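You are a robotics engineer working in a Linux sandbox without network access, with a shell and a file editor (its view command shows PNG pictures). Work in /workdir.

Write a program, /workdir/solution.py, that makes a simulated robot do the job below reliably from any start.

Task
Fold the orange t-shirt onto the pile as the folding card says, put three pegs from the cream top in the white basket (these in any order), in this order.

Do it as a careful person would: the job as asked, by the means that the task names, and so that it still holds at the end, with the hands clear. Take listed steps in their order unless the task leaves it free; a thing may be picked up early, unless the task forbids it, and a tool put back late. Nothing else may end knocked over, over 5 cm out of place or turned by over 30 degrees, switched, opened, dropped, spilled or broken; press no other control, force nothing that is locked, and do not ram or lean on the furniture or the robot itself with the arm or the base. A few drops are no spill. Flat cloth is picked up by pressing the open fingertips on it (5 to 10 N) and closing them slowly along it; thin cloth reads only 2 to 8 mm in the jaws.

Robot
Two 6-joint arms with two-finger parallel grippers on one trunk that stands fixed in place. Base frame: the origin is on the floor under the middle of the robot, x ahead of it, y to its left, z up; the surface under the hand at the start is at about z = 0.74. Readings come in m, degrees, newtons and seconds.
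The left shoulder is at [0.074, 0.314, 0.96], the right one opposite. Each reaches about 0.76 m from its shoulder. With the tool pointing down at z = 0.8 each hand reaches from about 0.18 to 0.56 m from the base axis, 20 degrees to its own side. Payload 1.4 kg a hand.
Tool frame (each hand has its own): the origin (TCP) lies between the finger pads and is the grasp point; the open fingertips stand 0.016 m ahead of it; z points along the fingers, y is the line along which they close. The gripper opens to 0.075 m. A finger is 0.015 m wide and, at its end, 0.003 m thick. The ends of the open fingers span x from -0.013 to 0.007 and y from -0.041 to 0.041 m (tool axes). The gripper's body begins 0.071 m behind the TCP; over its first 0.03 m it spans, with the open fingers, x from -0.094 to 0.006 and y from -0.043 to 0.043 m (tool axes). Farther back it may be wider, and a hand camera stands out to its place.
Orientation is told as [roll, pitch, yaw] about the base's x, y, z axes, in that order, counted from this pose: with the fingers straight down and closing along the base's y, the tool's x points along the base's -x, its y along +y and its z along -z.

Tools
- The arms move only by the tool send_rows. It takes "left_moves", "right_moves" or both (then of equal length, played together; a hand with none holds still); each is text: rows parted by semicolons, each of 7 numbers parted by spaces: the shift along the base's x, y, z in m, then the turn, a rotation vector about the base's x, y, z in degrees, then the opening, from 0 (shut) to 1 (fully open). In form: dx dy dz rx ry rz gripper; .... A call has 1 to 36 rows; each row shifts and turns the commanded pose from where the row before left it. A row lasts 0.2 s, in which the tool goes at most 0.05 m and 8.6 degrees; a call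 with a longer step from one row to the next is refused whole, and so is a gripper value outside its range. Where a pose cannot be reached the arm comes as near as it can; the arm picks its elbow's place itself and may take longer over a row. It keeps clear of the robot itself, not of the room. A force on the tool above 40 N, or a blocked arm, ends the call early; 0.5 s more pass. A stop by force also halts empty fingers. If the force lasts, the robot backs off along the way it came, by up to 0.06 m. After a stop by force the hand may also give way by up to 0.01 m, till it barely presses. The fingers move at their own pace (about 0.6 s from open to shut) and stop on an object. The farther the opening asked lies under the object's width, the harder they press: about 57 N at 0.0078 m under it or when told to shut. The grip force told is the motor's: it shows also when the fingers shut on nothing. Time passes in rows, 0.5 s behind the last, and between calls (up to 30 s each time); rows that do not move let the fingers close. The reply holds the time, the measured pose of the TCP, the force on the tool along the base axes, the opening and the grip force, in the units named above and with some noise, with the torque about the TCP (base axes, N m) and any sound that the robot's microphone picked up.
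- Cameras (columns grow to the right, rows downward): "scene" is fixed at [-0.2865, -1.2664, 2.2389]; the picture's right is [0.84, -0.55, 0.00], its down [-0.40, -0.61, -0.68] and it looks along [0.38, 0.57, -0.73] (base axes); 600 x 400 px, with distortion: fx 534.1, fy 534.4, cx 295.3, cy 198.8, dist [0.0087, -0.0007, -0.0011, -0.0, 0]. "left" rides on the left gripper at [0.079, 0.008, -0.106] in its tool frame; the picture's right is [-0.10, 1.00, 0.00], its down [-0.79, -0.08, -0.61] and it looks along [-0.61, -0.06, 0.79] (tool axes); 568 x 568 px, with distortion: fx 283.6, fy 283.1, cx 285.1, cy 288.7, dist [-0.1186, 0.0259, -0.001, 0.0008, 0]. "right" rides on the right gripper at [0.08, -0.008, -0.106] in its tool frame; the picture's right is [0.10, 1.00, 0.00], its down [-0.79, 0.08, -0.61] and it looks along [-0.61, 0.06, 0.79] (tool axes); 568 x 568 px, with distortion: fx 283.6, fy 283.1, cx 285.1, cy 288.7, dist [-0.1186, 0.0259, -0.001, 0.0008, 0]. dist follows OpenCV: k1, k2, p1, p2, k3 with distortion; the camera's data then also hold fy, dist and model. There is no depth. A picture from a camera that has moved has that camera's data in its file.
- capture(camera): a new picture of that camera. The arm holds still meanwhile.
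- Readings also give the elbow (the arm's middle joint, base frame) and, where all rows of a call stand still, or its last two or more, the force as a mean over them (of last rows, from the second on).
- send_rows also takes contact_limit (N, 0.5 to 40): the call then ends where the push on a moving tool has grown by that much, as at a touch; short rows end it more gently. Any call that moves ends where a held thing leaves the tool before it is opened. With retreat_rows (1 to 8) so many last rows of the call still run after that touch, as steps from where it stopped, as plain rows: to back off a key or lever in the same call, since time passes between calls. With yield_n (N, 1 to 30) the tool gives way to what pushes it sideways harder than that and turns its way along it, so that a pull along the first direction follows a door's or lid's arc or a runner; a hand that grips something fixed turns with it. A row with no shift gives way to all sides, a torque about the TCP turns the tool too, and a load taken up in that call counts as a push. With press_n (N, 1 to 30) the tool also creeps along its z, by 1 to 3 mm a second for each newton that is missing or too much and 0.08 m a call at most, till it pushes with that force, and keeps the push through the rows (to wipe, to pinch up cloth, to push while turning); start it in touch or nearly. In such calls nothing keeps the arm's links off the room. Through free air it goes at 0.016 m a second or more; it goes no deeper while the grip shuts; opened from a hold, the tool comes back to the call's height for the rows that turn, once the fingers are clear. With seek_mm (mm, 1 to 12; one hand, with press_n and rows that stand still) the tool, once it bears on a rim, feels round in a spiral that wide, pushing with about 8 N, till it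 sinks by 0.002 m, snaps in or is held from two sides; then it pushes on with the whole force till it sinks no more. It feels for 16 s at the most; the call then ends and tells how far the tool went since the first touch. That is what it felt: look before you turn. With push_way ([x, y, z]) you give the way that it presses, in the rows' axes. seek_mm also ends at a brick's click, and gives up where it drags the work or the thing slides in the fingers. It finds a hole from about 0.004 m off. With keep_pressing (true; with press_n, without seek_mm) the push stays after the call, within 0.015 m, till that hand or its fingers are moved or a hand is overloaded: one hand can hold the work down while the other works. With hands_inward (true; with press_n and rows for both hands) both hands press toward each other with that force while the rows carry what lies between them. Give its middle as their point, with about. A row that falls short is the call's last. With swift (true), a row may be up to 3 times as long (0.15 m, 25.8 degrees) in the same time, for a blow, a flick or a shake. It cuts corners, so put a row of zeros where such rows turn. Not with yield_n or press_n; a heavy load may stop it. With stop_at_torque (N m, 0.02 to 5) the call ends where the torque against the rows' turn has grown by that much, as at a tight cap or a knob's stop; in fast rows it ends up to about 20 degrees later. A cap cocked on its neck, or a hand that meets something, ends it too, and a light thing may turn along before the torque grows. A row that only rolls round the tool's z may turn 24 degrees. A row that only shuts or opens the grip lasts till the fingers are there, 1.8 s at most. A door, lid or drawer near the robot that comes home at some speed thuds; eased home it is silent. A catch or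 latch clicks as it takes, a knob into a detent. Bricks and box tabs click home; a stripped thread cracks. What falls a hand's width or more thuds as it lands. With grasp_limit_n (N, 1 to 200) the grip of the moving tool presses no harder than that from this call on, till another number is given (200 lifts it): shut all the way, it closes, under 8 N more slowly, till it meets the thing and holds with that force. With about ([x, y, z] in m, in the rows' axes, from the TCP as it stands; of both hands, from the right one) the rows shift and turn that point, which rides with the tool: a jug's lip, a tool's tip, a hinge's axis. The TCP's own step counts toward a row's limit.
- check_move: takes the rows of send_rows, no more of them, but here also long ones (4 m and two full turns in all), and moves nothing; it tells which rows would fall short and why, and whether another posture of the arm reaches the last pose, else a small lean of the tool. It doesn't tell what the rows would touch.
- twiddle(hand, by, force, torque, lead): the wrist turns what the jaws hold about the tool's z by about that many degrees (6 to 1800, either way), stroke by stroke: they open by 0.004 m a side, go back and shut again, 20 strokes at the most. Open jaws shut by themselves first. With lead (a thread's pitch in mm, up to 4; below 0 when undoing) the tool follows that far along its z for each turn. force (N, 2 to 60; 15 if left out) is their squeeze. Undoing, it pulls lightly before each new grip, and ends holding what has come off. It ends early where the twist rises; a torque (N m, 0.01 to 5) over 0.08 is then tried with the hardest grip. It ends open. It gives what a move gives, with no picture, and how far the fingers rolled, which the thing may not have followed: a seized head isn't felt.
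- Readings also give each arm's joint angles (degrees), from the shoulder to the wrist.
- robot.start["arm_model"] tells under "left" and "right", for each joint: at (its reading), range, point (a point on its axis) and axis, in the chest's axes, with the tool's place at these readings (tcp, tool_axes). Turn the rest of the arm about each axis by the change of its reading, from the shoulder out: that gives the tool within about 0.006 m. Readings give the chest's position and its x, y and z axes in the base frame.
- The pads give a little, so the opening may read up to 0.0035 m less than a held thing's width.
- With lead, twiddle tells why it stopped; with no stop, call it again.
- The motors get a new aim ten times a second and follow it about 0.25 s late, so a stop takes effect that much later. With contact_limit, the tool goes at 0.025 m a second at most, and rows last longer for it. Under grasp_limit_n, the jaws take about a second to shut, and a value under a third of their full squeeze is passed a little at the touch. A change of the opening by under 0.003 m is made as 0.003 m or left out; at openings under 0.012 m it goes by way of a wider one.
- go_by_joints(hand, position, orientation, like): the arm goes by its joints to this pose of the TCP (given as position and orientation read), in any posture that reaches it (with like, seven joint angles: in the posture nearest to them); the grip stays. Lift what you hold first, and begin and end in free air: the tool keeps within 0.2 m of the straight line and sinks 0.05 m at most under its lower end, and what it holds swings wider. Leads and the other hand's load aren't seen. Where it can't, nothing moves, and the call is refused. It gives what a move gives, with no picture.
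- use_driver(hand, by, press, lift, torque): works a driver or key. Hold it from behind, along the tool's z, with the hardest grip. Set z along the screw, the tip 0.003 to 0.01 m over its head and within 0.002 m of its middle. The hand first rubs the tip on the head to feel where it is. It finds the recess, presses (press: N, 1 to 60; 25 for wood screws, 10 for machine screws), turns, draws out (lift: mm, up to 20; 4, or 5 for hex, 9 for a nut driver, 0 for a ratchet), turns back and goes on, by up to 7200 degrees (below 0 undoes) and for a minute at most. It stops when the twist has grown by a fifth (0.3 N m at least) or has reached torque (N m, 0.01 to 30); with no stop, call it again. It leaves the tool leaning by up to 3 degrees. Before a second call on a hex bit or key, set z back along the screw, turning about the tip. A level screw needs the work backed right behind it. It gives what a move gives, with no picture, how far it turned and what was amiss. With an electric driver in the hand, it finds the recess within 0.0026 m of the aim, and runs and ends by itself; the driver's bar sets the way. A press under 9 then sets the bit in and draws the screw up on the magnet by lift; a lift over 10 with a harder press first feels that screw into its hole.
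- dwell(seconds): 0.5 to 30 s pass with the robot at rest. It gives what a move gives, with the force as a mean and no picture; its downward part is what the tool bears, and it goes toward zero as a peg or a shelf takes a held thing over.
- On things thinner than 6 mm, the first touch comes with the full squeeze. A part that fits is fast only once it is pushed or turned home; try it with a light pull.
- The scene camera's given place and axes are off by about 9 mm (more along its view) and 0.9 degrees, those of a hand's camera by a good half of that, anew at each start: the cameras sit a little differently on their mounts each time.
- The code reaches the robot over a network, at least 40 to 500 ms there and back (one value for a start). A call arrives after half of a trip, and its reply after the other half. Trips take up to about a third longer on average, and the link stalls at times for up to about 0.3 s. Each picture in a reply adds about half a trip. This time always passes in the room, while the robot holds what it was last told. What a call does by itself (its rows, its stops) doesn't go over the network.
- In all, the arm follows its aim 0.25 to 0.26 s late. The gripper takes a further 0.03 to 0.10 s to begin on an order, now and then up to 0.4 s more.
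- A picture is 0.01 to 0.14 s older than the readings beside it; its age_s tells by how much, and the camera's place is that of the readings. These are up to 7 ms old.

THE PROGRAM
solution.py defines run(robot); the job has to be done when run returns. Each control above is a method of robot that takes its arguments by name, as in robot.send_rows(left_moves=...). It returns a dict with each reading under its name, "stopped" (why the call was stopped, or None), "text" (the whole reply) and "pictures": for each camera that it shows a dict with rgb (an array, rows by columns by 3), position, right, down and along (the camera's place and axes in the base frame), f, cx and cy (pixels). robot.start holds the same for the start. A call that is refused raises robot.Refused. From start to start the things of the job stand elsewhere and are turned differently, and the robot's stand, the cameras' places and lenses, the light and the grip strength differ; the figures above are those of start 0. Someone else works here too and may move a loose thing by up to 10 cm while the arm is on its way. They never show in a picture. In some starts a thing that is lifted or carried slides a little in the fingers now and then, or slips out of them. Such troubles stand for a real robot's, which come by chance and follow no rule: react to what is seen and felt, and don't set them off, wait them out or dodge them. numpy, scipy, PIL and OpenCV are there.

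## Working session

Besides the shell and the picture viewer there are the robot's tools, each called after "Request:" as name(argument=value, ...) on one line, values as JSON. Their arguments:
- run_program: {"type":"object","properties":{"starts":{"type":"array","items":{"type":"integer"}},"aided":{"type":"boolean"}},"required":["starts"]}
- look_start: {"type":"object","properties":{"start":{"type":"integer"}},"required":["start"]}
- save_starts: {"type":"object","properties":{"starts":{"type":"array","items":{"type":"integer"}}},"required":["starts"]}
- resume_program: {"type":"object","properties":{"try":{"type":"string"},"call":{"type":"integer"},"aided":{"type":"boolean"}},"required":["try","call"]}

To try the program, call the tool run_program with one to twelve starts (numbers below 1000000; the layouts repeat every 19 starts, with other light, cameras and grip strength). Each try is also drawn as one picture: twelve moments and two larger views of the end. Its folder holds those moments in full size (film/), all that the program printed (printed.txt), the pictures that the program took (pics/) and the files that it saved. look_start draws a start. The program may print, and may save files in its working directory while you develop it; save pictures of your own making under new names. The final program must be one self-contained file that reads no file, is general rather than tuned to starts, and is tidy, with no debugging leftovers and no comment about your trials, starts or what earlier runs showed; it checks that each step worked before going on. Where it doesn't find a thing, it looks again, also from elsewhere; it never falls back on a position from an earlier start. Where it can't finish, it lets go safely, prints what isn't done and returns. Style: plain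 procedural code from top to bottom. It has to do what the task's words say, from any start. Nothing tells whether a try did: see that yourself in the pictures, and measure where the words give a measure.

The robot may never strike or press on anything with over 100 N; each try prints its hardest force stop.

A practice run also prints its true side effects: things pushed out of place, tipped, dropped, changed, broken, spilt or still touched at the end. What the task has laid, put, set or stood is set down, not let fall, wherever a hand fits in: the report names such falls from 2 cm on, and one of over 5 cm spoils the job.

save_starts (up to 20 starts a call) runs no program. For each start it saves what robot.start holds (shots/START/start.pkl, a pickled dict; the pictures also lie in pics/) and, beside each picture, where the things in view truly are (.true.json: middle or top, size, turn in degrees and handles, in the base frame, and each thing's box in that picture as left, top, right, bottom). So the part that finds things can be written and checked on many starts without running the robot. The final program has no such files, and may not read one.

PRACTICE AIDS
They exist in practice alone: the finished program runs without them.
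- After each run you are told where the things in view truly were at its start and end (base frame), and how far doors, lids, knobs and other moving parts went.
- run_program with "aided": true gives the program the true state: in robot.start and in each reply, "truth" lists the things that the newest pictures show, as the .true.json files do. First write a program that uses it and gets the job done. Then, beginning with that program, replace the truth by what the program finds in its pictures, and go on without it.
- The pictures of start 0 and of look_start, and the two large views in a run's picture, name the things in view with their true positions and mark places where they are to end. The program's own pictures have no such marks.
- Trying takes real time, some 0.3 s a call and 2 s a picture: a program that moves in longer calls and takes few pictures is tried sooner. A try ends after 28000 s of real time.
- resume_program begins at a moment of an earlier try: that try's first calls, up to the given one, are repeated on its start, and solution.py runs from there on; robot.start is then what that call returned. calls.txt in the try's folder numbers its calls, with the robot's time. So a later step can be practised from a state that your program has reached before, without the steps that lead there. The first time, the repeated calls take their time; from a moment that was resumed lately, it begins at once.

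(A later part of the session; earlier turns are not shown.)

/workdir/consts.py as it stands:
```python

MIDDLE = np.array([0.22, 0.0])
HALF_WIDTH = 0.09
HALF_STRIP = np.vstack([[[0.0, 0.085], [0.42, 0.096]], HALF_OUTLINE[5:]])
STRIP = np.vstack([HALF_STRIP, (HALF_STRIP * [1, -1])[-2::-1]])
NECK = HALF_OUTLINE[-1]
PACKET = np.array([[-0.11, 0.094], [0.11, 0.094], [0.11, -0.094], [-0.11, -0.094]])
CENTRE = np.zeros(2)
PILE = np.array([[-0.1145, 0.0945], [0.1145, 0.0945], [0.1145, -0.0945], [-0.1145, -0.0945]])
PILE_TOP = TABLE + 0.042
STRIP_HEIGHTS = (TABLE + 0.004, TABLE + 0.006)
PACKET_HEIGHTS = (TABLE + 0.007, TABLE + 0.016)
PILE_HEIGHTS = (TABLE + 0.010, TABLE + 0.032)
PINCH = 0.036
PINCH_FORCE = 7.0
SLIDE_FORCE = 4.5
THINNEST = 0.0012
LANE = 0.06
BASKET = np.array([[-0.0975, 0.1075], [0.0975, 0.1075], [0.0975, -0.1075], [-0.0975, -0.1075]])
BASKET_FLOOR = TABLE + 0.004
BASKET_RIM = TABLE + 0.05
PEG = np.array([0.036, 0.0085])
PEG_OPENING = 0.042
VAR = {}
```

```bash
cd /workdir && cat fold.py half.py
```

```text
# ---------------------------------------------------------------- finding the shirt and the pile

def find_shirt(job):
    """The flat shirt's rough frame and the pictures that show it."""
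    views = []
    for x, y, z, yaw, lean in ((0.3, 0.195, 1.02, 0.35, 0.25), (0.36, 0.3, 1.04, 0.0, 0.35), (0.28, 0.36, 1.04, 0.7, 0.3)):
        views += visit(job, {hand: ([x, SIDE[hand] * y - 0.075, z], -SIDE[hand] * yaw - 0.05, lean) for hand in HANDS})
        shirt, seen = find_shape(views, orange_votes, OUTLINE, range(0, 360, 5), CLOTH)
        say("shirt seen", seen)
        if seen > 0.5:
            return shirt, views
    raise Trouble("the t-shirt is not to be seen")


def survey(job):
    """Finds the flat shirt and calibrates arms and cameras on it."""
    shirt, views = find_shirt(job)
    shirt, agreeing = calibrate(job, views, shirt)
    x, y = to_world(shirt, [0.23, 0.0])
    for dx, dy, z, yaw, lean in ((-0.10, 0.36, 0.98, 1.2, 0.2), (0.0, 0.2, 0.87, 1.0, 0.2), (-0.13, 0.15, 0.86, 0.0, 0.0),
                                 (-0.12, 0.16, 0.93, -0.5, 0.0)):
        views += visit(job, {hand: ([x + dx, y + SIDE[hand] * dy, z], -SIDE[hand] * yaw, lean) for hand in HANDS})
        if yaw > 1.1:
            views.append(look(job, "scene"))
    shirt, agreeing = calibrate(job, views, shirt)
    spots = {hand: within_reach(job, hand, at([x - 0.08, y + SIDE[hand] * 0.12], CLOTH), tool_axes(0.0)) for hand in HANDS}
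    touch_down(job, {hand: (tip[:2], axes, 0.0) for hand, (tip, axes) in spots.items()}, 8.0)
    for _ in range(3):
        light = [hand for hand in HANDS if job["reply"][hand + "_force"][2] < 6.5]
        if light:
            play(job, {hand: [(job[hand]["goal"][0] - 0.008 * UP, job[hand]["goal"][1], 0.0, 8.0)] for hand in light})
    shirt, agreeing = calibrate(job, views, shirt, [(hand, read_joints(job["reply"], hand)) for hand in HANDS])
    say("calibrated", agreeing, [true_pose(job, hand)[0] for hand in HANDS])
    lift_off(job, HANDS, 0.12)
    if sum(agreeing) < 400:
        raise Trouble("the t-shirt does not lie flat")
    job["first"], job["edge"] = shirt, to_world(shirt, OUTLINE)[:, 0].min() - 0.02
    return shirt


# ---------------------------------------------------------------- folding the sides in

# Where a side is pinched, how far inside that spot the pinch truly holds, and how far out the crease is to lie there.
HEM_GRASP = {"spot": np.array([0.013, 0.1525]), "hold": np.array([0.001, -0.032]), "crease": 0.085, "along": (-0.02, 0.2),
             "inward": np.array([0.0, -1.0]), "slants": (0.0, 0.2, -0.2, 0.4, -0.4), "rest": 0.007,
             "least": 0.002, "near": 0.006, "slanted": 0.0, "mirror": 2.0}
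SLEEVE_GRASP = {"spot": np.array([0.3335, 0.2385]), "hold": np.array([0.003, -0.0385]), "crease": 0.098, "along": (0.24, 0.44),
                "inward": np.array([-0.7, -0.7]), "slants": (0.28, 0.0, 0.5, -0.26, 0.7, -0.52), "rest": 0.016,
                "least": THINNEST, "near": 0.0, "slanted": 0.035, "mirror": 0.0}


def near_side(shirt):
    return np.sign(to_frame(shirt, np.zeros(2))[1])


def flap_parts(shirt):
    """Which hand takes the hem's corner and which the sleeve's tip."""
    return dict(zip(HANDS, (SLEEVE_GRASP, HEM_GRASP) if np.sin(shirt[2]) > 0 else (HEM_GRASP, SLEEVE_GRASP)))


def flap_grasp(job, shirt, side, hand, part, deeper):
    """The pinch nearest to the hem's corner or the sleeve's tip, and at least so deep, that the hand reaches."""
    best = (np.inf, None)
    end = to_world(shirt, (part["spot"] + part["hold"]) * [1, -side] + [0, side * (2 * part["crease"] - 0.04)])
    for inset in np.arange(deeper, 0.06, 0.004):
        xy = to_world(shirt, (part["spot"] + inset * part["inward"]) * [1, side])
        for slant in part["slants"]:
            cost = 40 * inset + 0.7 * abs(slant - part["slants"][0])
            found = level_pinch(job, hand, xy, shirt[2] - side * slant, end) if cost < best[0] else None
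            if found and cost + found[0] < best[0]:
                inward = found[1][:2, 1] * np.sign(found[1][:2, 1] @ (to_world(shirt, MIDDLE) - xy))
                best = (cost + found[0], (xy, rolled(found[1], inward, 0.05), PINCH))
                note = (hand, inset, slant, "lean", round(np.degrees(found[0])), "yaw", round(np.degrees(bearing(found[1][:, 1])) - 90))  # dev
    if best[1] is None:
        raise Trouble("a side of the t-shirt is out of reach")
    say("grasp", *note)
    return best[1]


def fold_over(job, shirt, side, parts):
    """Lifts these parts of one side and lays them over onto the back; returns the frame that the shirt is drawn to."""
    places = pinch(job, {hand: part["least"] for hand, part in parts.items()},
                   lambda hand, deeper: flap_grasp(job, shirt, side, hand, parts[hand], deeper))
    if places is None:
        return shirt
    flip, onward = np.array([1, side]), -side * heading(shirt[2] + np.pi / 2)
    paths, strokes = {hand: [] for hand in parts}, {}
    for hand, part in parts.items():
        start, spot = (to_frame(shirt, point) * flip for point in (true_pose(job, hand)[0], places[hand][0]))
        yaw = bearing(places[hand][1][:, 1]) - np.pi / 2
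        slant = -side * wrap(yaw - shirt[2], np.pi) - part["slants"][0]
        crease = part["crease"] + (part["near"] if side == near_side(shirt) else 0.0) + part["slanted"] * max(slant, 0.0)
        held, axis, upright = spot + part["hold"], crease + 0.010, tool_axes(yaw + side * part["mirror"] * slant)
        for t in np.linspace(0.2, np.pi, 14):
            share = t / np.pi
            r = (start[1] - axis) * (1 - share) + max(held[1] - crease, 0.02) * share
            uv = np.array([start[0] * (1 - share) + held[0] * share, axis + r * np.cos(t)])
            z = 0.007 + (0.7 * (1 - 0.28 * share) * r + 0.008) * np.sin(t) + (part["rest"] - 0.007) * share ** 3
            axes = between((0, places[hand][1], 0), (0, upright, 0), share)[1]
            tip = at(to_world(shirt, uv * flip), CLOTH + z)
            paths[hand].append(within_reach(job, hand, tip, within_roll(job, hand, tip, axes), 0.8) + (0.0,))
        strokes[hand] = onward * min(1 + 30 * (part["spot"][1] - spot[1]), 1.6)
    carry(job, paths)
    say("end", *miss(job, parts))
    trim(job, [hand for hand in parts if shortfall(job, hand)[2] < 0], 0.8 * UP)
    let_go(job, strokes)
    return shirt - np.r_[0.008 * onward, 0]


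def unfolded_parts(views, shirt, side):
    """The parts of this side that still lie outside the crease, each with its outermost spot."""
    parts = {}
    for hand, part in flap_parts(shirt).items():
        points = grid(shirt, part["along"], sorted((side * 0.13, side * (part["spot"][1] + 0.02))), 0.004)
        votes = sum(sample(view, orange_votes(view), points, CLOTH + 0.005) for view in views)
        uv = to_frame(shirt, points[votes > 0.5]) * [1, side]
        say("unfolded", hand, len(uv))
        if len(uv) > 30:
            spot = uv[np.argmax(uv @ [-0.2 * (part is HEM_GRASP), 1])] + [0.01 * (part is HEM_GRASP), -0.014]
            parts[hand] = dict(part, spot=spot, inward=np.array([0.0, -1.0]))
    return parts


def fold_side(job, shirt, side, outline, sides=None):
    """Folds this side in till nothing of it lies outside; the shirt is then known by these sides of the outline."""
    parts = flap_parts(shirt)
    for _ in range(3):
        shirt = fold_over(job, shirt, side, parts)
        views = overview(job, to_world(shirt, MIDDLE))
        shirt = track(views, shirt, outline, sides)[0]
        parts = unfolded_parts(views, shirt, side)
        if not parts:
            return shirt, views
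        if len(parts) == 1:
            park(job, [hand for hand in HANDS if hand not in parts])
    raise Trouble("a side of the t-shirt does not stay folded in")


def place_for_far_flap(job, shirt, side, shape):
    """A free place for the shirt, as near to the robot as can be, where both hands reach its far side."""
    home, square, best = to_world(shirt, MIDDLE), np.sign(np.sin(shirt[2])) * np.pi / 2, (np.inf, None)
    points = filled(shape)
    for swing in (0.0, 0.12, 0.24, 0.36):
        for y in home[1] + np.arange(-0.04, 0.201, 0.02):
            frame = frame_at([0.0, y], shirt[2] + wrap(square * (1 + swing / (np.pi / 2)) - shirt[2]))
            frame[0] += max(job["edge"] + 0.005, 0.218) - to_world(frame, shape)[:, 0].min()
            far = max(np.linalg.norm(to_world(frame, part["spot"] * [1, -side]) - job[hand]["base"])
                      for hand, part in flap_parts(frame).items())
            cost = (8 * max(far - 0.55, 0.0) + 0.6 * abs(y - home[1]) + 0.5 * swing
                    + max(crowding(job, things_on_table(job), to_world(between, points)) for between in ((frame + shirt) / 2, frame)))
            best = min(best, (cost, frame), key=lambda pair: pair[0])
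    say("far flap place", best[0], to_world(best[1], MIDDLE) - home, np.degrees(best[1][2]))
    return best[1]


def measure_strip(views, shirt):
    """The frame of the shirt with both sides folded in, from the middle of its hem along its middle line."""
    return centred(views, track(views, shirt, STRIP, heights=STRIP_HEIGHTS)[0], (0.02, 0.4))[0]


def fold_sides(job, shirt):
    """Folds the near side in, draws the shirt nearer and folds the far side in."""
    stage("flat")
    views = overview(job, to_world(shirt, MIDDLE))
    shirt = track(views, find_near(job, views, shirt, OUTLINE, CLOTH), OUTLINE)[0]
    side = near_side(shirt)
    rest = clip_outline(OUTLINE, side, 0.04)
    flat_sides = sides_within(rest, side, 0.04)
    stage("near")
    shirt, views = fold_side(job, shirt, side, rest, flat_sides)
    near = fold_line(views, shirt, side)
    say("NEAR", near([0, 0.42]))
    mark(job, "near", shirt=shirt)
    goal = place_for_far_flap(job, shirt, side, clip_outline(OUTLINE, side, HALF_WIDTH))
    spots = {hand: 0.34 if part is SLEEVE_GRASP else 0.05 for hand, part in flap_parts(shirt).items()}
    slide(job, {hand: ([u, side * (near(u) - 0.03)], -SIDE[hand], 0.0) for hand, u in spots.items()}, frames_between(shirt, goal))
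    stage("slid")
    shirt = track(overview(job, to_world(goal, MIDDLE)), goal, rest, flat_sides)[0]
    say("SLID", (shirt - goal) * 1000)
    mark(job, "slid", shirt=shirt)
    stage("far")
    shirt, views = fold_side(job, shirt, -side, STRIP)
    strip = measure_strip(views, shirt)
    mark(job, "far", shirt=strip)
    return strip


# ---------------------------------------------------------------- folding along the length

# How the strip's hem and the packet's open end are pinched.
HEM_END = {"heights": STRIP_HEIGHTS, "opening": 0.044, "roll": 0.06, "floor": CLOTH, "clearance": 0.04}
OPEN_END = {"heights": PACKET_HEIGHTS, "opening": 0.052, "roll": 0.15, "floor": CLOTH + 0.002, "clearance": 0.055}


def side_by_side(frame, u, z, v=LANE, further=0.0):
    """Both hands over the cloth's edges, leaning away from each other so far that the arms keep clear, or further."""
    lean = 0.46 + 9 * max(0.059 - v, 0.0) + further
    return {hand: (at(to_world(frame, [u, SIDE[hand] * v]), z), tool_axes(frame[2] - SIDE[hand] * np.pi / 2, lean))
            for hand in HANDS}


def turning_hands(first):
    """The hand nearer to the strip's hem and the one nearer to its collar."""
    return ("right", "left") if np.sin(first[2]) > 0 else ("left", "right")


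def far_hold(job, first, goal):
    """The spot, as near to the collar as the reach allows, by which to turn the strip, and how far off it comes to lie."""
    near, far = turning_hands(first)
    for spot in np.linspace([0.34, 0.045], [0.26, 0.01], 5) * [1, SIDE[near]]:
        distance = np.linalg.norm(to_world(goal, spot) - job[far]["base"])
        if distance < 0.63:
            break
    return spot, distance


def folding_place(job, first):
    """A free place for the strip, hem toward the robot, where both hands reach well."""
    home, best = to_world(first, MIDDLE), (np.inf, None)
    points = filled(STRIP)
    for angle in np.arange(-0.3, 0.46, 0.15):
        for y in home[1] + np.arange(-0.12, 0.161, 0.02):
            frame = frame_at([0.0, y], angle)
            frame[0] += max(job["edge"] + 0.015 - to_world(frame, STRIP)[:, 0].min(),
                            0.25 - min(tip[0] for tip, _ in side_by_side(frame, 0.018, CLOTH).values()))
            spot, distance = far_hold(job, first, frame)
            cost = (0.3 * abs(angle) + 0.6 * abs(y - home[1]) + 2 * (0.34 - spot[0]) + 20 * max(distance - 0.63, 0.0)
                    + 10 * max(np.linalg.norm(to_world(frame, [0.21, 0.07]) - job["right"]["base"]) - 0.53, 0.0)
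                    + max(crowding(job, things_on_table(job), to_world(step, points)) for step in turning(first, frame)[3::3] + [frame]))
            if cost < best[0]:
                cost += max(strain(job, side_by_side(frame, 0.018, CLOTH)), strain(job, side_by_side(frame, 0.33, CLOTH + 0.03)))
                best = min(best, (cost, frame), key=lambda pair: pair[0])
    if best[1] is None:
        raise Trouble("there is no place within reach to fold the t-shirt")
    say("folding place", best[0], best[1], to_world(best[1], MIDDLE) - home, far_hold(job, first, best[1]))
    return best[1]


def turning(first, last):
    return frames_between(first, last, lead=lambda share: np.sin(share * np.pi / 2))


def steady_yaw(job, hand, spot, first, last):
    """The yaw to begin with so that the wrist has most room to turn with the cloth."""
    return np.mean([bearing(to_world(frame, spot) - job[hand]["base"]) for frame in (first, last)]) - wrap(last[2] - first[2]) / 2


def look_at_strip(job, strip):
    views = overview(job, to_world(strip, [0.12, 0]))
    return measure_strip(views, find_near(job, views, strip, STRIP, STRIP_HEIGHTS[1])), views


def turn_strip(job, strip):
    """Slides the strip round till its hem is toward the robot; returns its frame and the pictures that show it."""
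    goal = folding_place(job, strip)
    near, far = turning_hands(strip)
    spots = ((near, [0.055, -SIDE[near] * 0.04], 0.5), (far, far_hold(job, strip, goal)[0], 0.15))
    stage("turned")
    for _ in range(3):
        slide(job, {hand: (spot, steady_yaw(job, hand, spot, strip, goal), lean) for hand, spot, lean in spots},
              turning(strip, goal), CLOTH + 0.002)
        move(job, (FAST, {hand: within_reach(job, hand, job[hand]["goal"][0] + [0, SIDE[hand] * 0.08, 0.03], job[hand]["goal"][1], 0.8)
                          + (None,) for hand in HANDS}))
        strip, views = look_at_strip(job, goal)
        say("TURNED", (strip - goal) * 1000)
        if np.linalg.norm(strip[:2] - goal[:2]) < 0.045 and abs(wrap(strip[2] - goal[2])) < 0.2:
            mark(job, "turned", shirt=strip)
            return strip, views
    raise Trouble("the t-shirt does not turn round")


def end_grasp(job, hand, frame, edge, lane, opening, roll):
    """A pinch with one finger just off the cloth's near end and the other on it, leaning no more than the reach asks."""
    poses = [side_by_side(frame, edge + opening / 2 - 0.005, CLOTH, lane, further)[hand] for further in np.arange(0, 0.3, 0.04)]
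    poses = [(tip, rolled(within_roll(job, hand, tip, axes, 0.12), heading(frame[2]), roll)) for tip, axes in poses]
    tip, axes = within_reach(job, hand, *max(poses, key=lambda pose: min(inverse(job[hand], *pose)[1], 0.07)))
    return tip[:2], axes, opening


def pinch_end(job, views, frame, end, least):
    """Pinches all layers at both corners of the near end, which lies about at the frame's origin.

    Returns the frame between the hands, how far that lies left of the cloth's middle line, half the distance between
    the hands, and how much more cloth they hold than a first attempt would; or None.
    """
    middle, width = centred(views, frame, (0.0, 0.1), end["heights"])
    frame = np.r_[to_world(middle, [0.03, 0]) - 0.03 * heading(frame[2]), frame[2]]
    lane = np.clip(width / 2 - VAR["inset"], 0.055, 0.063)
    uv = edges_facing(views, frame, np.pi, (TABLE + 0.004, TABLE + 0.008), 0.5)
    seen = {hand: uv[(np.abs(uv - [0, SIDE[hand] * (lane + 0.005)]) < [0.04, 0.011]).all(1), 0] for hand in HANDS}
    edges = {hand: np.median(u) if len(u) else 0.0 for hand, u in seen.items()}
    say("END", lane, {hand: np.percentile(u, [10, 50, 90]) * 1000 for hand, u in seen.items() if len(u)})
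    places = pinch(job, dict.fromkeys(HANDS, least),
                   lambda hand, deeper: end_grasp(job, hand, frame, edges[hand], max(lane - deeper / 2, 0.052),
                                                  min(end["opening"] + deeper, 0.066), end["roll"]),
                   end["floor"], end["clearance"], (heading(frame[2]), end["roll"]) if end.get("step", True) else None)
    if places is None:
        return None
    left, right = (to_frame(frame, places[hand][0])[1] for hand in HANDS)
    u = np.mean([to_frame(frame, true_pose(job, hand)[0])[0] for hand in HANDS])
    more = {hand: places[hand][2] - end["opening"] for hand in HANDS}
    return shifted(frame, u, (left + right) / 2), (left + right) / 2, (left - right) / 2, more


def carry_end(job, way):
    """Both hands carry the end that they hold through these (frame, z, half the distance between the hands)."""
    paths = {hand: [] for hand in HANDS}
    for i, (frame, z, v) in enumerate(way, 1):
        for hand, (tip, axes) in side_by_side(frame, 0.0, z, v).items():
            axes = between(job[hand]["goal"] + (0,), (tip, axes, 0), min(i / 4, 1))[1]
            paths[hand].append(within_reach(job, hand, tip, within_roll(job, hand, tip, axes), 0.7) + (0.0,))
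    if not (carry(job, paths) and holding(job, HANDS)):
        raise Trouble("the hands could not carry the t-shirt's end")


def arch(first, last, top, bottom, v, power):
    """A way for carry_end that leads from one frame to the other and falls ever more steeply."""
    return [(first + share * (last - first), bottom + (top - bottom) * (1 - share ** power), v)
            for share in np.sin(np.linspace(0, 1.2, 15)[1:]) / np.sin(1.2)]


def find_collar(views, strip):
    """The strip's frame as its collar and shoulders show it."""
    return track(views, strip, STRIP, np.minimum(STRIP[:, 0], np.roll(STRIP[:, 0], -1)) > 0.4, STRIP_HEIGHTS)[0]


def half_fold(job, strip, views):
    """Lifts the hem, which draws the collar nearer, and lays it over the shoulders; returns the packet's frame."""
    held = pinch_end(job, views, strip, dict(HEM_END, **VAR["hem end"]), 0.0025)
    if held is None:
        strip, views = look_at_strip(job, strip)
        held = pinch_end(job, views, strip, HEM_END, 0.0018)
    if held is None:
        raise Trouble("the fingers do not get hold of the hem")
    (hem, aside, v, more), height = held, 0.18
    before = to_frame(strip, to_world(find_collar(views, strip), NECK))
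    shoulders = to_frame(strip, to_world(centred(views, strip, (0.27, 0.41))[0], [0.34, 0]))
    carry_end(job, [(hem, CLOTH + z, v + 0.02 * z) for z in np.linspace(0.014, height, 8)])
    views = [look(job, hand) for hand in HANDS]
    keep(*views, tag="up")
    after = to_frame(strip, to_world(find_collar(views, shifted(strip, 0.064 - height)), NECK))
    neck = shifted(strip, after[0], shoulders[1] + 0.6 * (after[1] - before[1]))
    say("NECK", before, after, shoulders, aside, more)
    carry_end(job, arch(hem, shifted(neck, -VAR["short"] - 0.3 * sum(more.values()), aside), CLOTH + height, CLOTH + 0.017, v + 0.004, 2.5))
    say("half end", *miss(job, HANDS))
    trim(job, [hand for hand in HANDS if shortfall(job, hand)[2] < 0], VAR["half trim"] * UP)
    let_go(job, {hand: (VAR["half stroke"] + 22 * more[hand]) * heading(neck[2] + SIDE[hand] * VAR["fan"]) for hand in HANDS})
    return shifted(neck, -0.08)
```

```bash
cd /workdir && cat dev.py; cat bk.py; cat rep.sh; cat build.sh
```

```text
# ================================================================ development only
import os, pickle, time, sys, traceback
np.set_printoptions(precision=4, suppress=True, linewidth=200)
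LOG, T0, JOB = [], time.time(), {}
def say(*a):
    with open("say.txt", "a") as f: print(*a, file=f)
class Spy:
    def __init__(self, robot):
        self.robot, self.start, self.n, self.refused = robot, robot.start, 0, robot.Refused
        self.Refused = robot.Refused
        LOG.append(("start", {}, robot.start))
    def __getattr__(self, name):
        def call(**kw):
            r = getattr(self.robot, name)(**kw); self.n += 1
            LOG.append((name, kw, r))
            if "t" in r:
                extra = [l for l in r["text"].split("\n") if any(w in l for w in ("reach", "sound", "heard", "itself", "left the", "slid"))]
                say(f"  #{self.n} {name} {[k for k in kw if 'moves' not in k]} t={r['t']} wall={time.time()-T0:.0f} stop={r['stopped']}", *[f"| {h[0]} {r[h+'_position']} F{r[h+'_force']} w{r[h+'_width']} {r[h+'_gripper_force']}" for h in HANDS if h + "_moves" in kw], *extra)
            return r
        return call
def start_number():
    return int(os.getcwd().split("start")[-1].split("_")[0])
def truth(name):
    for _, _, r in LOG[::-1]:
        for t in r.get("truth", []):
            if t["name"] == name and "centre" in t: return t
def truth_frame(T):
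    c = np.array(T['own_corners'])[:, :2]; o = (c[0] + c[1]) / 2; u = (c[2] + c[3]) / 2 - o
    v = (c[0] - c[1]) + (c[3] - c[2]); u2 = np.array([v[1], -v[0]]); u = u2 * np.sign(u2 @ u)
    return np.r_[o, bearing(u)]
SHOTS, STAGE = [], ["survey"]
def stage(tag): STAGE[0] = tag
def snap(job, tag, *names):
    for n in names: keep(look(job, n), tag=tag)
def keep(*views, tag=None):
    for v in views: SHOTS.append((tag or STAGE[0], {k: x for k, x in v.items() if k not in ("smooth", "edges", "tint")}))
def miss(job, hands):
    out = []
    for h in hands:
        tip, axes = true_pose(job, h)
        out += [h[0], np.round((tip - job[h]["goal"][0]) * 1000, 1), "rot", np.round(np.degrees(axes.T @ turn_vector(axes @ job[h]["goal"][1].T)), 1)]
    return out
def as_mine(job, t, turn_by=0):
    return np.r_[to_world(job["first"], to_frame(job["true0"], np.array((t.get("centre") or t["top"])[:2]))), wrap(np.radians(t["yaw"] + turn_by) + wrap(job["first"][2] - job["true0"][2]))]
def all_truth(): return [t for _, _, r in LOG for t in r.get("truth", [])]
def true_pile(job):
    T = [t for t in all_truth() if t["name"] == "folded orange t-shirt" and "centre" in t and t["centre"][2] > 0.76]
    return as_mine(job, T[-1], 90) if T and "true0" in job else np.zeros(3)
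def true_on_pile():
    A = [t for t in all_truth() if "centre" in t]; P = [t for t in A if t["name"] == "folded orange t-shirt" and t["centre"][2] > .76]; S = [t for t in A if t["name"] == "orange t-shirt"][-1]
    if not P: return None
    f = np.r_[P[-1]["centre"][:2], np.radians(P[-1]["yaw"] + 90)]; C = 1000 * to_frame(f, np.array(S["corners"])); C = C[np.argsort(np.arctan2(C[:, 1], C[:, 0]))]
    return (1000 * to_frame(f, np.array(S["centre"]))).round().tolist(), round(1000 * bearing(C[1] - C[0] + C[2] - C[3])), round(1000 * (bearing(C[3] - C[0]) - np.pi / 2)), "top", round(1000 * (S["top_z"] - .782))
def true_stack():
    A = [t for t in all_truth() if t["name"] == "folded orange t-shirt" and "centre" in t]; P = [t for t in A if t["centre"][2] > .76]; Q = [t for t in A if t["centre"][2] < .76]
    return (np.round(1000 * to_frame(np.r_[P[-1]["centre"][:2], np.radians(P[-1]["yaw"] + 90)], np.array(Q[-1]["centre"]))), Q[-1]["yaw"] - P[-1]["yaw"]) if P and Q else None
def true_peg(job, found):
    T = [as_mine(job, t) for t in LOG[-1][2].get("truth", []) if t["name"] == "peg"]
    return min([(found - t)[:2] * 1000 for t in T], key=np.linalg.norm) if T else None
def mark(job, tag, **extra):
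    state = {k: v for k, v in job.items() if k not in ("robot", "reply", "opening views")}
    pickle.dump((job["robot"].n, state, extra), open(f"mark_{tag}.pkl", "wb"))
    say("MARK", tag, "call", job["robot"].n)
_run = run
def run(robot):
    try:
        _run(Spy(robot))
    except Exception:
        say(traceback.format_exc()); print(traceback.format_exc()[-300:])
    finally:
        pickle.dump(SHOTS, open("shots.pkl", "wb"))
        pickle.dump([(a, b, {k: v for k, v in c.items() if k != "pictures"}) for a, b, c in LOG], open("log.pkl", "wb"))
def mock_patch(m):
    global track, fold_line, find_shape, blue_things
    fold_line = lambda *a, **k: np.poly1d([0.092])
    track = lambda views, frame, *a, **k: (frame, 100)
    _find = find_shape
    find_shape = lambda views, votes, outline, *a: (JOB.get('job', {}).get('pile', m.pile), 1.0) if outline is PILE else (m.basket, 1.0) if outline is BASKET else _find(views, votes, outline, *a)
    blue_things = lambda view: [(p.copy(), PEG) for p in m.pegs] + m.trays
    global unfolded_parts, print_patches, find_near, within_reach, true_on_pile
    global check_laid
    unfolded_parts = check_laid = lambda *a: {}
    true_on_pile = lambda: 0
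    print_patches = lambda view, f, z: np.c_[np.full(6, 0.07 + 0.01 * (z > 0.79)), np.linspace(-0.06, 0.06, 6), [1, 2, 3, 1, 2, 3]]
    find_near = lambda job, views, frame, *a: frame
    _within = within_reach
    def within_reach(job, hand, tip, axes, *a):
        out = _within(job, hand, tip, axes, *a); caller = sys._getframe(1).f_code.co_name; gap = np.linalg.norm(out[0] - tip)
        if gap > 0.005 and caller in ("place", "pose", "fold_over", "carry_end", "end_grasp", "pat", "push_pile", "let_go"):
            if os.environ.get("V"): print(STAGE[0], caller, hand, tip, out[0] - tip, np.degrees(inverse(job[hand], tip, axes)[0]).round())
            m.short[STAGE[0], caller, hand] = max(round(gap * 1000), m.short.get((STAGE[0], caller, hand), 0))
        return out
    m.short = {}
    global edges_facing, begin
    edges_facing = lambda *a: np.array([[0, LANE], [0, -LANE]] * 3)
    _begin = begin
    def begin(robot):
        JOB["job"] = _begin(robot); return JOB["job"]
    global set_down
    _set = set_down
    def set_down(job, *a):
        p = _set(job, *a); m.pegs[m.last] = p.copy(); return p
    global pick_peg
    _pick = pick_peg
    def pick_peg(job, hand, peg):
        m.last = int(np.argmin([np.linalg.norm((p - peg)[:2]) for p in m.pegs])); m.width = 0.012; return _pick(job, hand, peg)
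def profile(job, tag):
    P = job["pile"]; axes = tool_axes(P[2] - np.pi / 2, 0.62)
    travel(job, {"left": within_reach(job, "left", at(to_world(P, [0, 0.2]), 0.9), axes) + (1.0,)})
    travel(job, {"left": within_reach(job, "left", at(to_world(P, [0, 0.2]), 0.805), axes) + (1.0,)})
    snap(job, tag, "left"); lift_off(job, ["left"], 0.1)
import pickle,sys,glob,os,numpy as np
exec(open('core.py').read()); exec(open('consts.py').read()); exec(open('see.py').read())
np.set_printoptions(precision=0,suppress=True,linewidth=250)
def find2(views, votes_in, outline, angles, levels, apart_from=None, cell=0.008):
    origin = np.array([-0.2, -1.3, 0.0])
    points = grid(origin, (0, 1.5), (0, 2.4), cell)
    votes = np.clip(sum(np.min([sample(view, image, points, z) for z in levels], 0) for view in views for image in [votes_in(view)]), -1, 1)
    if apart_from is not None:
        cv2.fillPoly(votes, [np.round((apart_from - origin[:2])[:, ::-1] / cell).astype(np.int32)], -1.0)
    middle, best = (outline.min(0) + outline.max(0)) / 2, (-np.inf, None)
    for angle in np.radians(angles):
        shape = np.zeros((85, 85), np.float32)
        corners = to_world(np.array([0, 0, angle]), outline - middle) / cell + 42
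        cv2.fillPoly(shape, [np.round(corners[:, ::-1]).astype(np.int32)], 1.0)
        rim = cv2.dilate(shape, np.ones((7, 7), np.uint8)) - shape
        score = cv2.matchTemplate(votes, shape - rim, cv2.TM_CCORR) / (shape.sum() + rim.sum())
        i, j = np.unravel_index(score.argmax(), score.shape)
        if score[i, j] > best[0]:
            centre = origin[:2] + (np.array([i, j]) + 42) * cell
            best = (score[i, j], np.r_[centre - middle[0] * heading(angle), angle])
    return best[1], best[0]
ALL={}
for run in sys.argv[1:]:
    if 'ROUND' not in open(run+'/say.txt').read(): continue
    L=pickle.load(open(run+'/log.pkl','rb')); st=pickle.load(open(run+'/mark_survey.pkl','rb'))[1]; S=pickle.load(open(run+'/shots.pkl','rb'))
    Bs=[t for _,_,r in L for t in r.get('truth',[]) if 'basket' in t['name']]; B=Bs[0]; c=np.array((B.get('centre') or B['top'])[:2])
    mine=to_world(st['first'],to_frame(st['true0'],c)); yaw=np.radians(B['yaw'])+st['first'][2]-st['true0'][2]
    cards = to_world(np.r_[to_world(st["first"], MIDDLE), 0], [[-2, -0.1], [2, -0.1], [2, -2], [-2, -2]])
    R=[v for t,v in S if t=='pegs'][:5]; C=[v for t,v in S if t=='basket'][:1]; A=[v for t,v in S if t=='around']
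    out=[]
    for name,lv in (('old',[BASKET_RIM]),('new',[BASKET_RIM,TABLE+.012])):
        for k,V in enumerate((A,R,C,R[-1:]+C)):
            f,s=find2(V,white_votes,BASKET,range(0,180,5),lv,cards); e=np.r_[1000*(f[:2]-mine),np.degrees(wrap(f[2]-yaw,np.pi))]
            out.append(f"{e}{s:.2f}"); ALL.setdefault((name,k),[]).append(np.hypot(*e[:2]))
        out.append('|')
    print(run[5:],int(run.split('start')[1])%19,*out)
print({k:(round(np.mean(v)),round(np.max(v))) for k,v in ALL.items()})
R="$@"; python3 fin.py $R | cut -c1-190; python3 sh2.py $R | cut -c1-200
for r in $R; do echo == $r; grep -hE '^(lengths|DONE|HOME|TROUBLE)' $r/say.txt | sed -E 's/ rot \[[^]]*\]//g; s/np.float64//g; s/0000000+[0-9]*//g' | cut -c1-120 | tr '\n' ' '; echo; grep -h "stop=[^N]" $r/say.txt | grep -v "as much as was asked" | cut -c1-150; done
cat core.py consts.py cloth.py see.py fold.py half.py xfer.py pegs.py ${1:-exp.py} dev.py > solution.py
```

```bash
cd /workdir && sed -e "s/enumerate((A,R,C,R\[-1:\]+C))/enumerate((R,R[-1:],R[-1:]+C,R+C))/" -e "s/,('new',\[BASKET_RIM,TABLE+.012\]))/,)/" bk.py > bk2.py && python3 bk2.py runs/029_* runs/030_* runs/031_* | cut -c1-200; python3 - <<'E'
import pickle,glob,numpy as np
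for r in sorted(glob.glob('/workdir/runs/03[01]_*'))+sorted(glob.glob('/workdir/runs/029_*')):
    st=pickle.load(open(r+'/mark_survey.pkl','rb'))[1]; f=st['first']
    print(r[-12:], (f[:2]+.22*np.array([np.cos(f[2]),np.sin(f[2])])).round(2), st['basket'].round(2))
E
```

```text
030_start100 5 [-25.  14.  89.]0.68 [-9. 14. 89.]0.64 [-1. 14. 89.]0.68 [15. 14. 89.]0.72 |
030_start77 1 [ 2.  0. -2.]0.61 [ 2.  0. -2.]0.52 [10.  8. -2.]0.56 [ 10.   0. -12.]0.62 |
030_start83 7 [-2.  4.  1.]0.83 [-2.  4.  1.]0.75 [-2.  4.  1.]0.80 [-2.  4.  1.]0.84 |
030_start85 9 [-10.  -0. -89.]0.79 [ -2.  -0. -89.]0.65 [ -2.  -0. -89.]0.68 [ -2.  -0. -89.]0.82 |
030_start88 12 [ 3. -1. -9.]0.68 [-5. -1. -9.]0.55 [-5. 15. -9.]0.53 [ 3.  7. -4.]0.64 |
031_start105 10 [-15.   3.  90.]0.79 [-7.  3. 90.]0.65 [-7.  3. 90.]0.64 [-7.  3. 90.]0.80 |
031_start109 14 [-17. -11.  -1.]0.82 [ -9. -11.  -1.]0.71 [ -9. -11.  -1.]0.74 [-17. -11.  -1.]0.82 |
031_start110 15 [-9.  6.  5.]0.71 [-1. -2. -0.]0.57 [-1. -2. -0.]0.65 [-1. -2. -0.]0.72 |
031_start119 5 [-27.  13.  89.]0.69 [-19.  13.  89.]0.66 [-11.  13.  89.]0.68 [ 5. 13. 89.]0.73 |
031_start137 4 [ -9. -14.  -2.]0.82 [ -9.  -6. -87.]0.64 [ -1. -14.  -2.]0.67 [ -9.  -6. -87.]0.79 |
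031_start170 18 [-6.  2. -0.]0.82 [ 2.  2. -0.]0.65 [ 2.  2. -0.]0.75 [-6.  2. -0.]0.84 |
{('old', 0): (14, 30), ('old', 1): (8, 23), ('old', 2): (10, 17), ('old', 3): (10, 20)}
030_start100 [ 0.46 -0.24] [0.75 0.23 1.75]
/030_start77 [ 0.46 -0.19] [0.66 0.4  1.31]
/030_start83 [ 0.56 -0.19] [0.55 0.2  1.83]
/030_start85 [ 0.46 -0.28] [0.69 0.2  1.83]
/030_start86 [ 0.5  -0.24] [0.7  0.27 1.48]
/030_start88 [ 0.51 -0.14] [0.75 0.45 1.31]
031_start105 [ 0.5  -0.24] [0.71 0.26 1.48]
031_start109 [ 0.55 -0.18] [0.55 0.26 0.96]
031_start110 [ 0.45 -0.23] [0.43 0.23 1.66]
031_start119 [ 0.46 -0.24] [0.74 0.23 1.75]
031_start137 [0.46 0.  ] [0.65 0.38 2.79]
031_start170 [ 0.45 -0.14] [0.44 0.33 2.01]
029_start118 [0.45 0.01] [0.65 0.39 2.79]
029_start151 [ 0.45 -0.14] [0.45 0.35 0.44]
/029_start78 [ 0.46 -0.3 ] [0.7  0.04 1.05]
/029_start89 [ 0.46 -0.13] [0.46 0.28 1.92]
/029_start90 [ 0.55 -0.18] [0.55 0.27 0.87]
/029_start91 [ 0.45 -0.23] [0.43 0.23 1.75]
```

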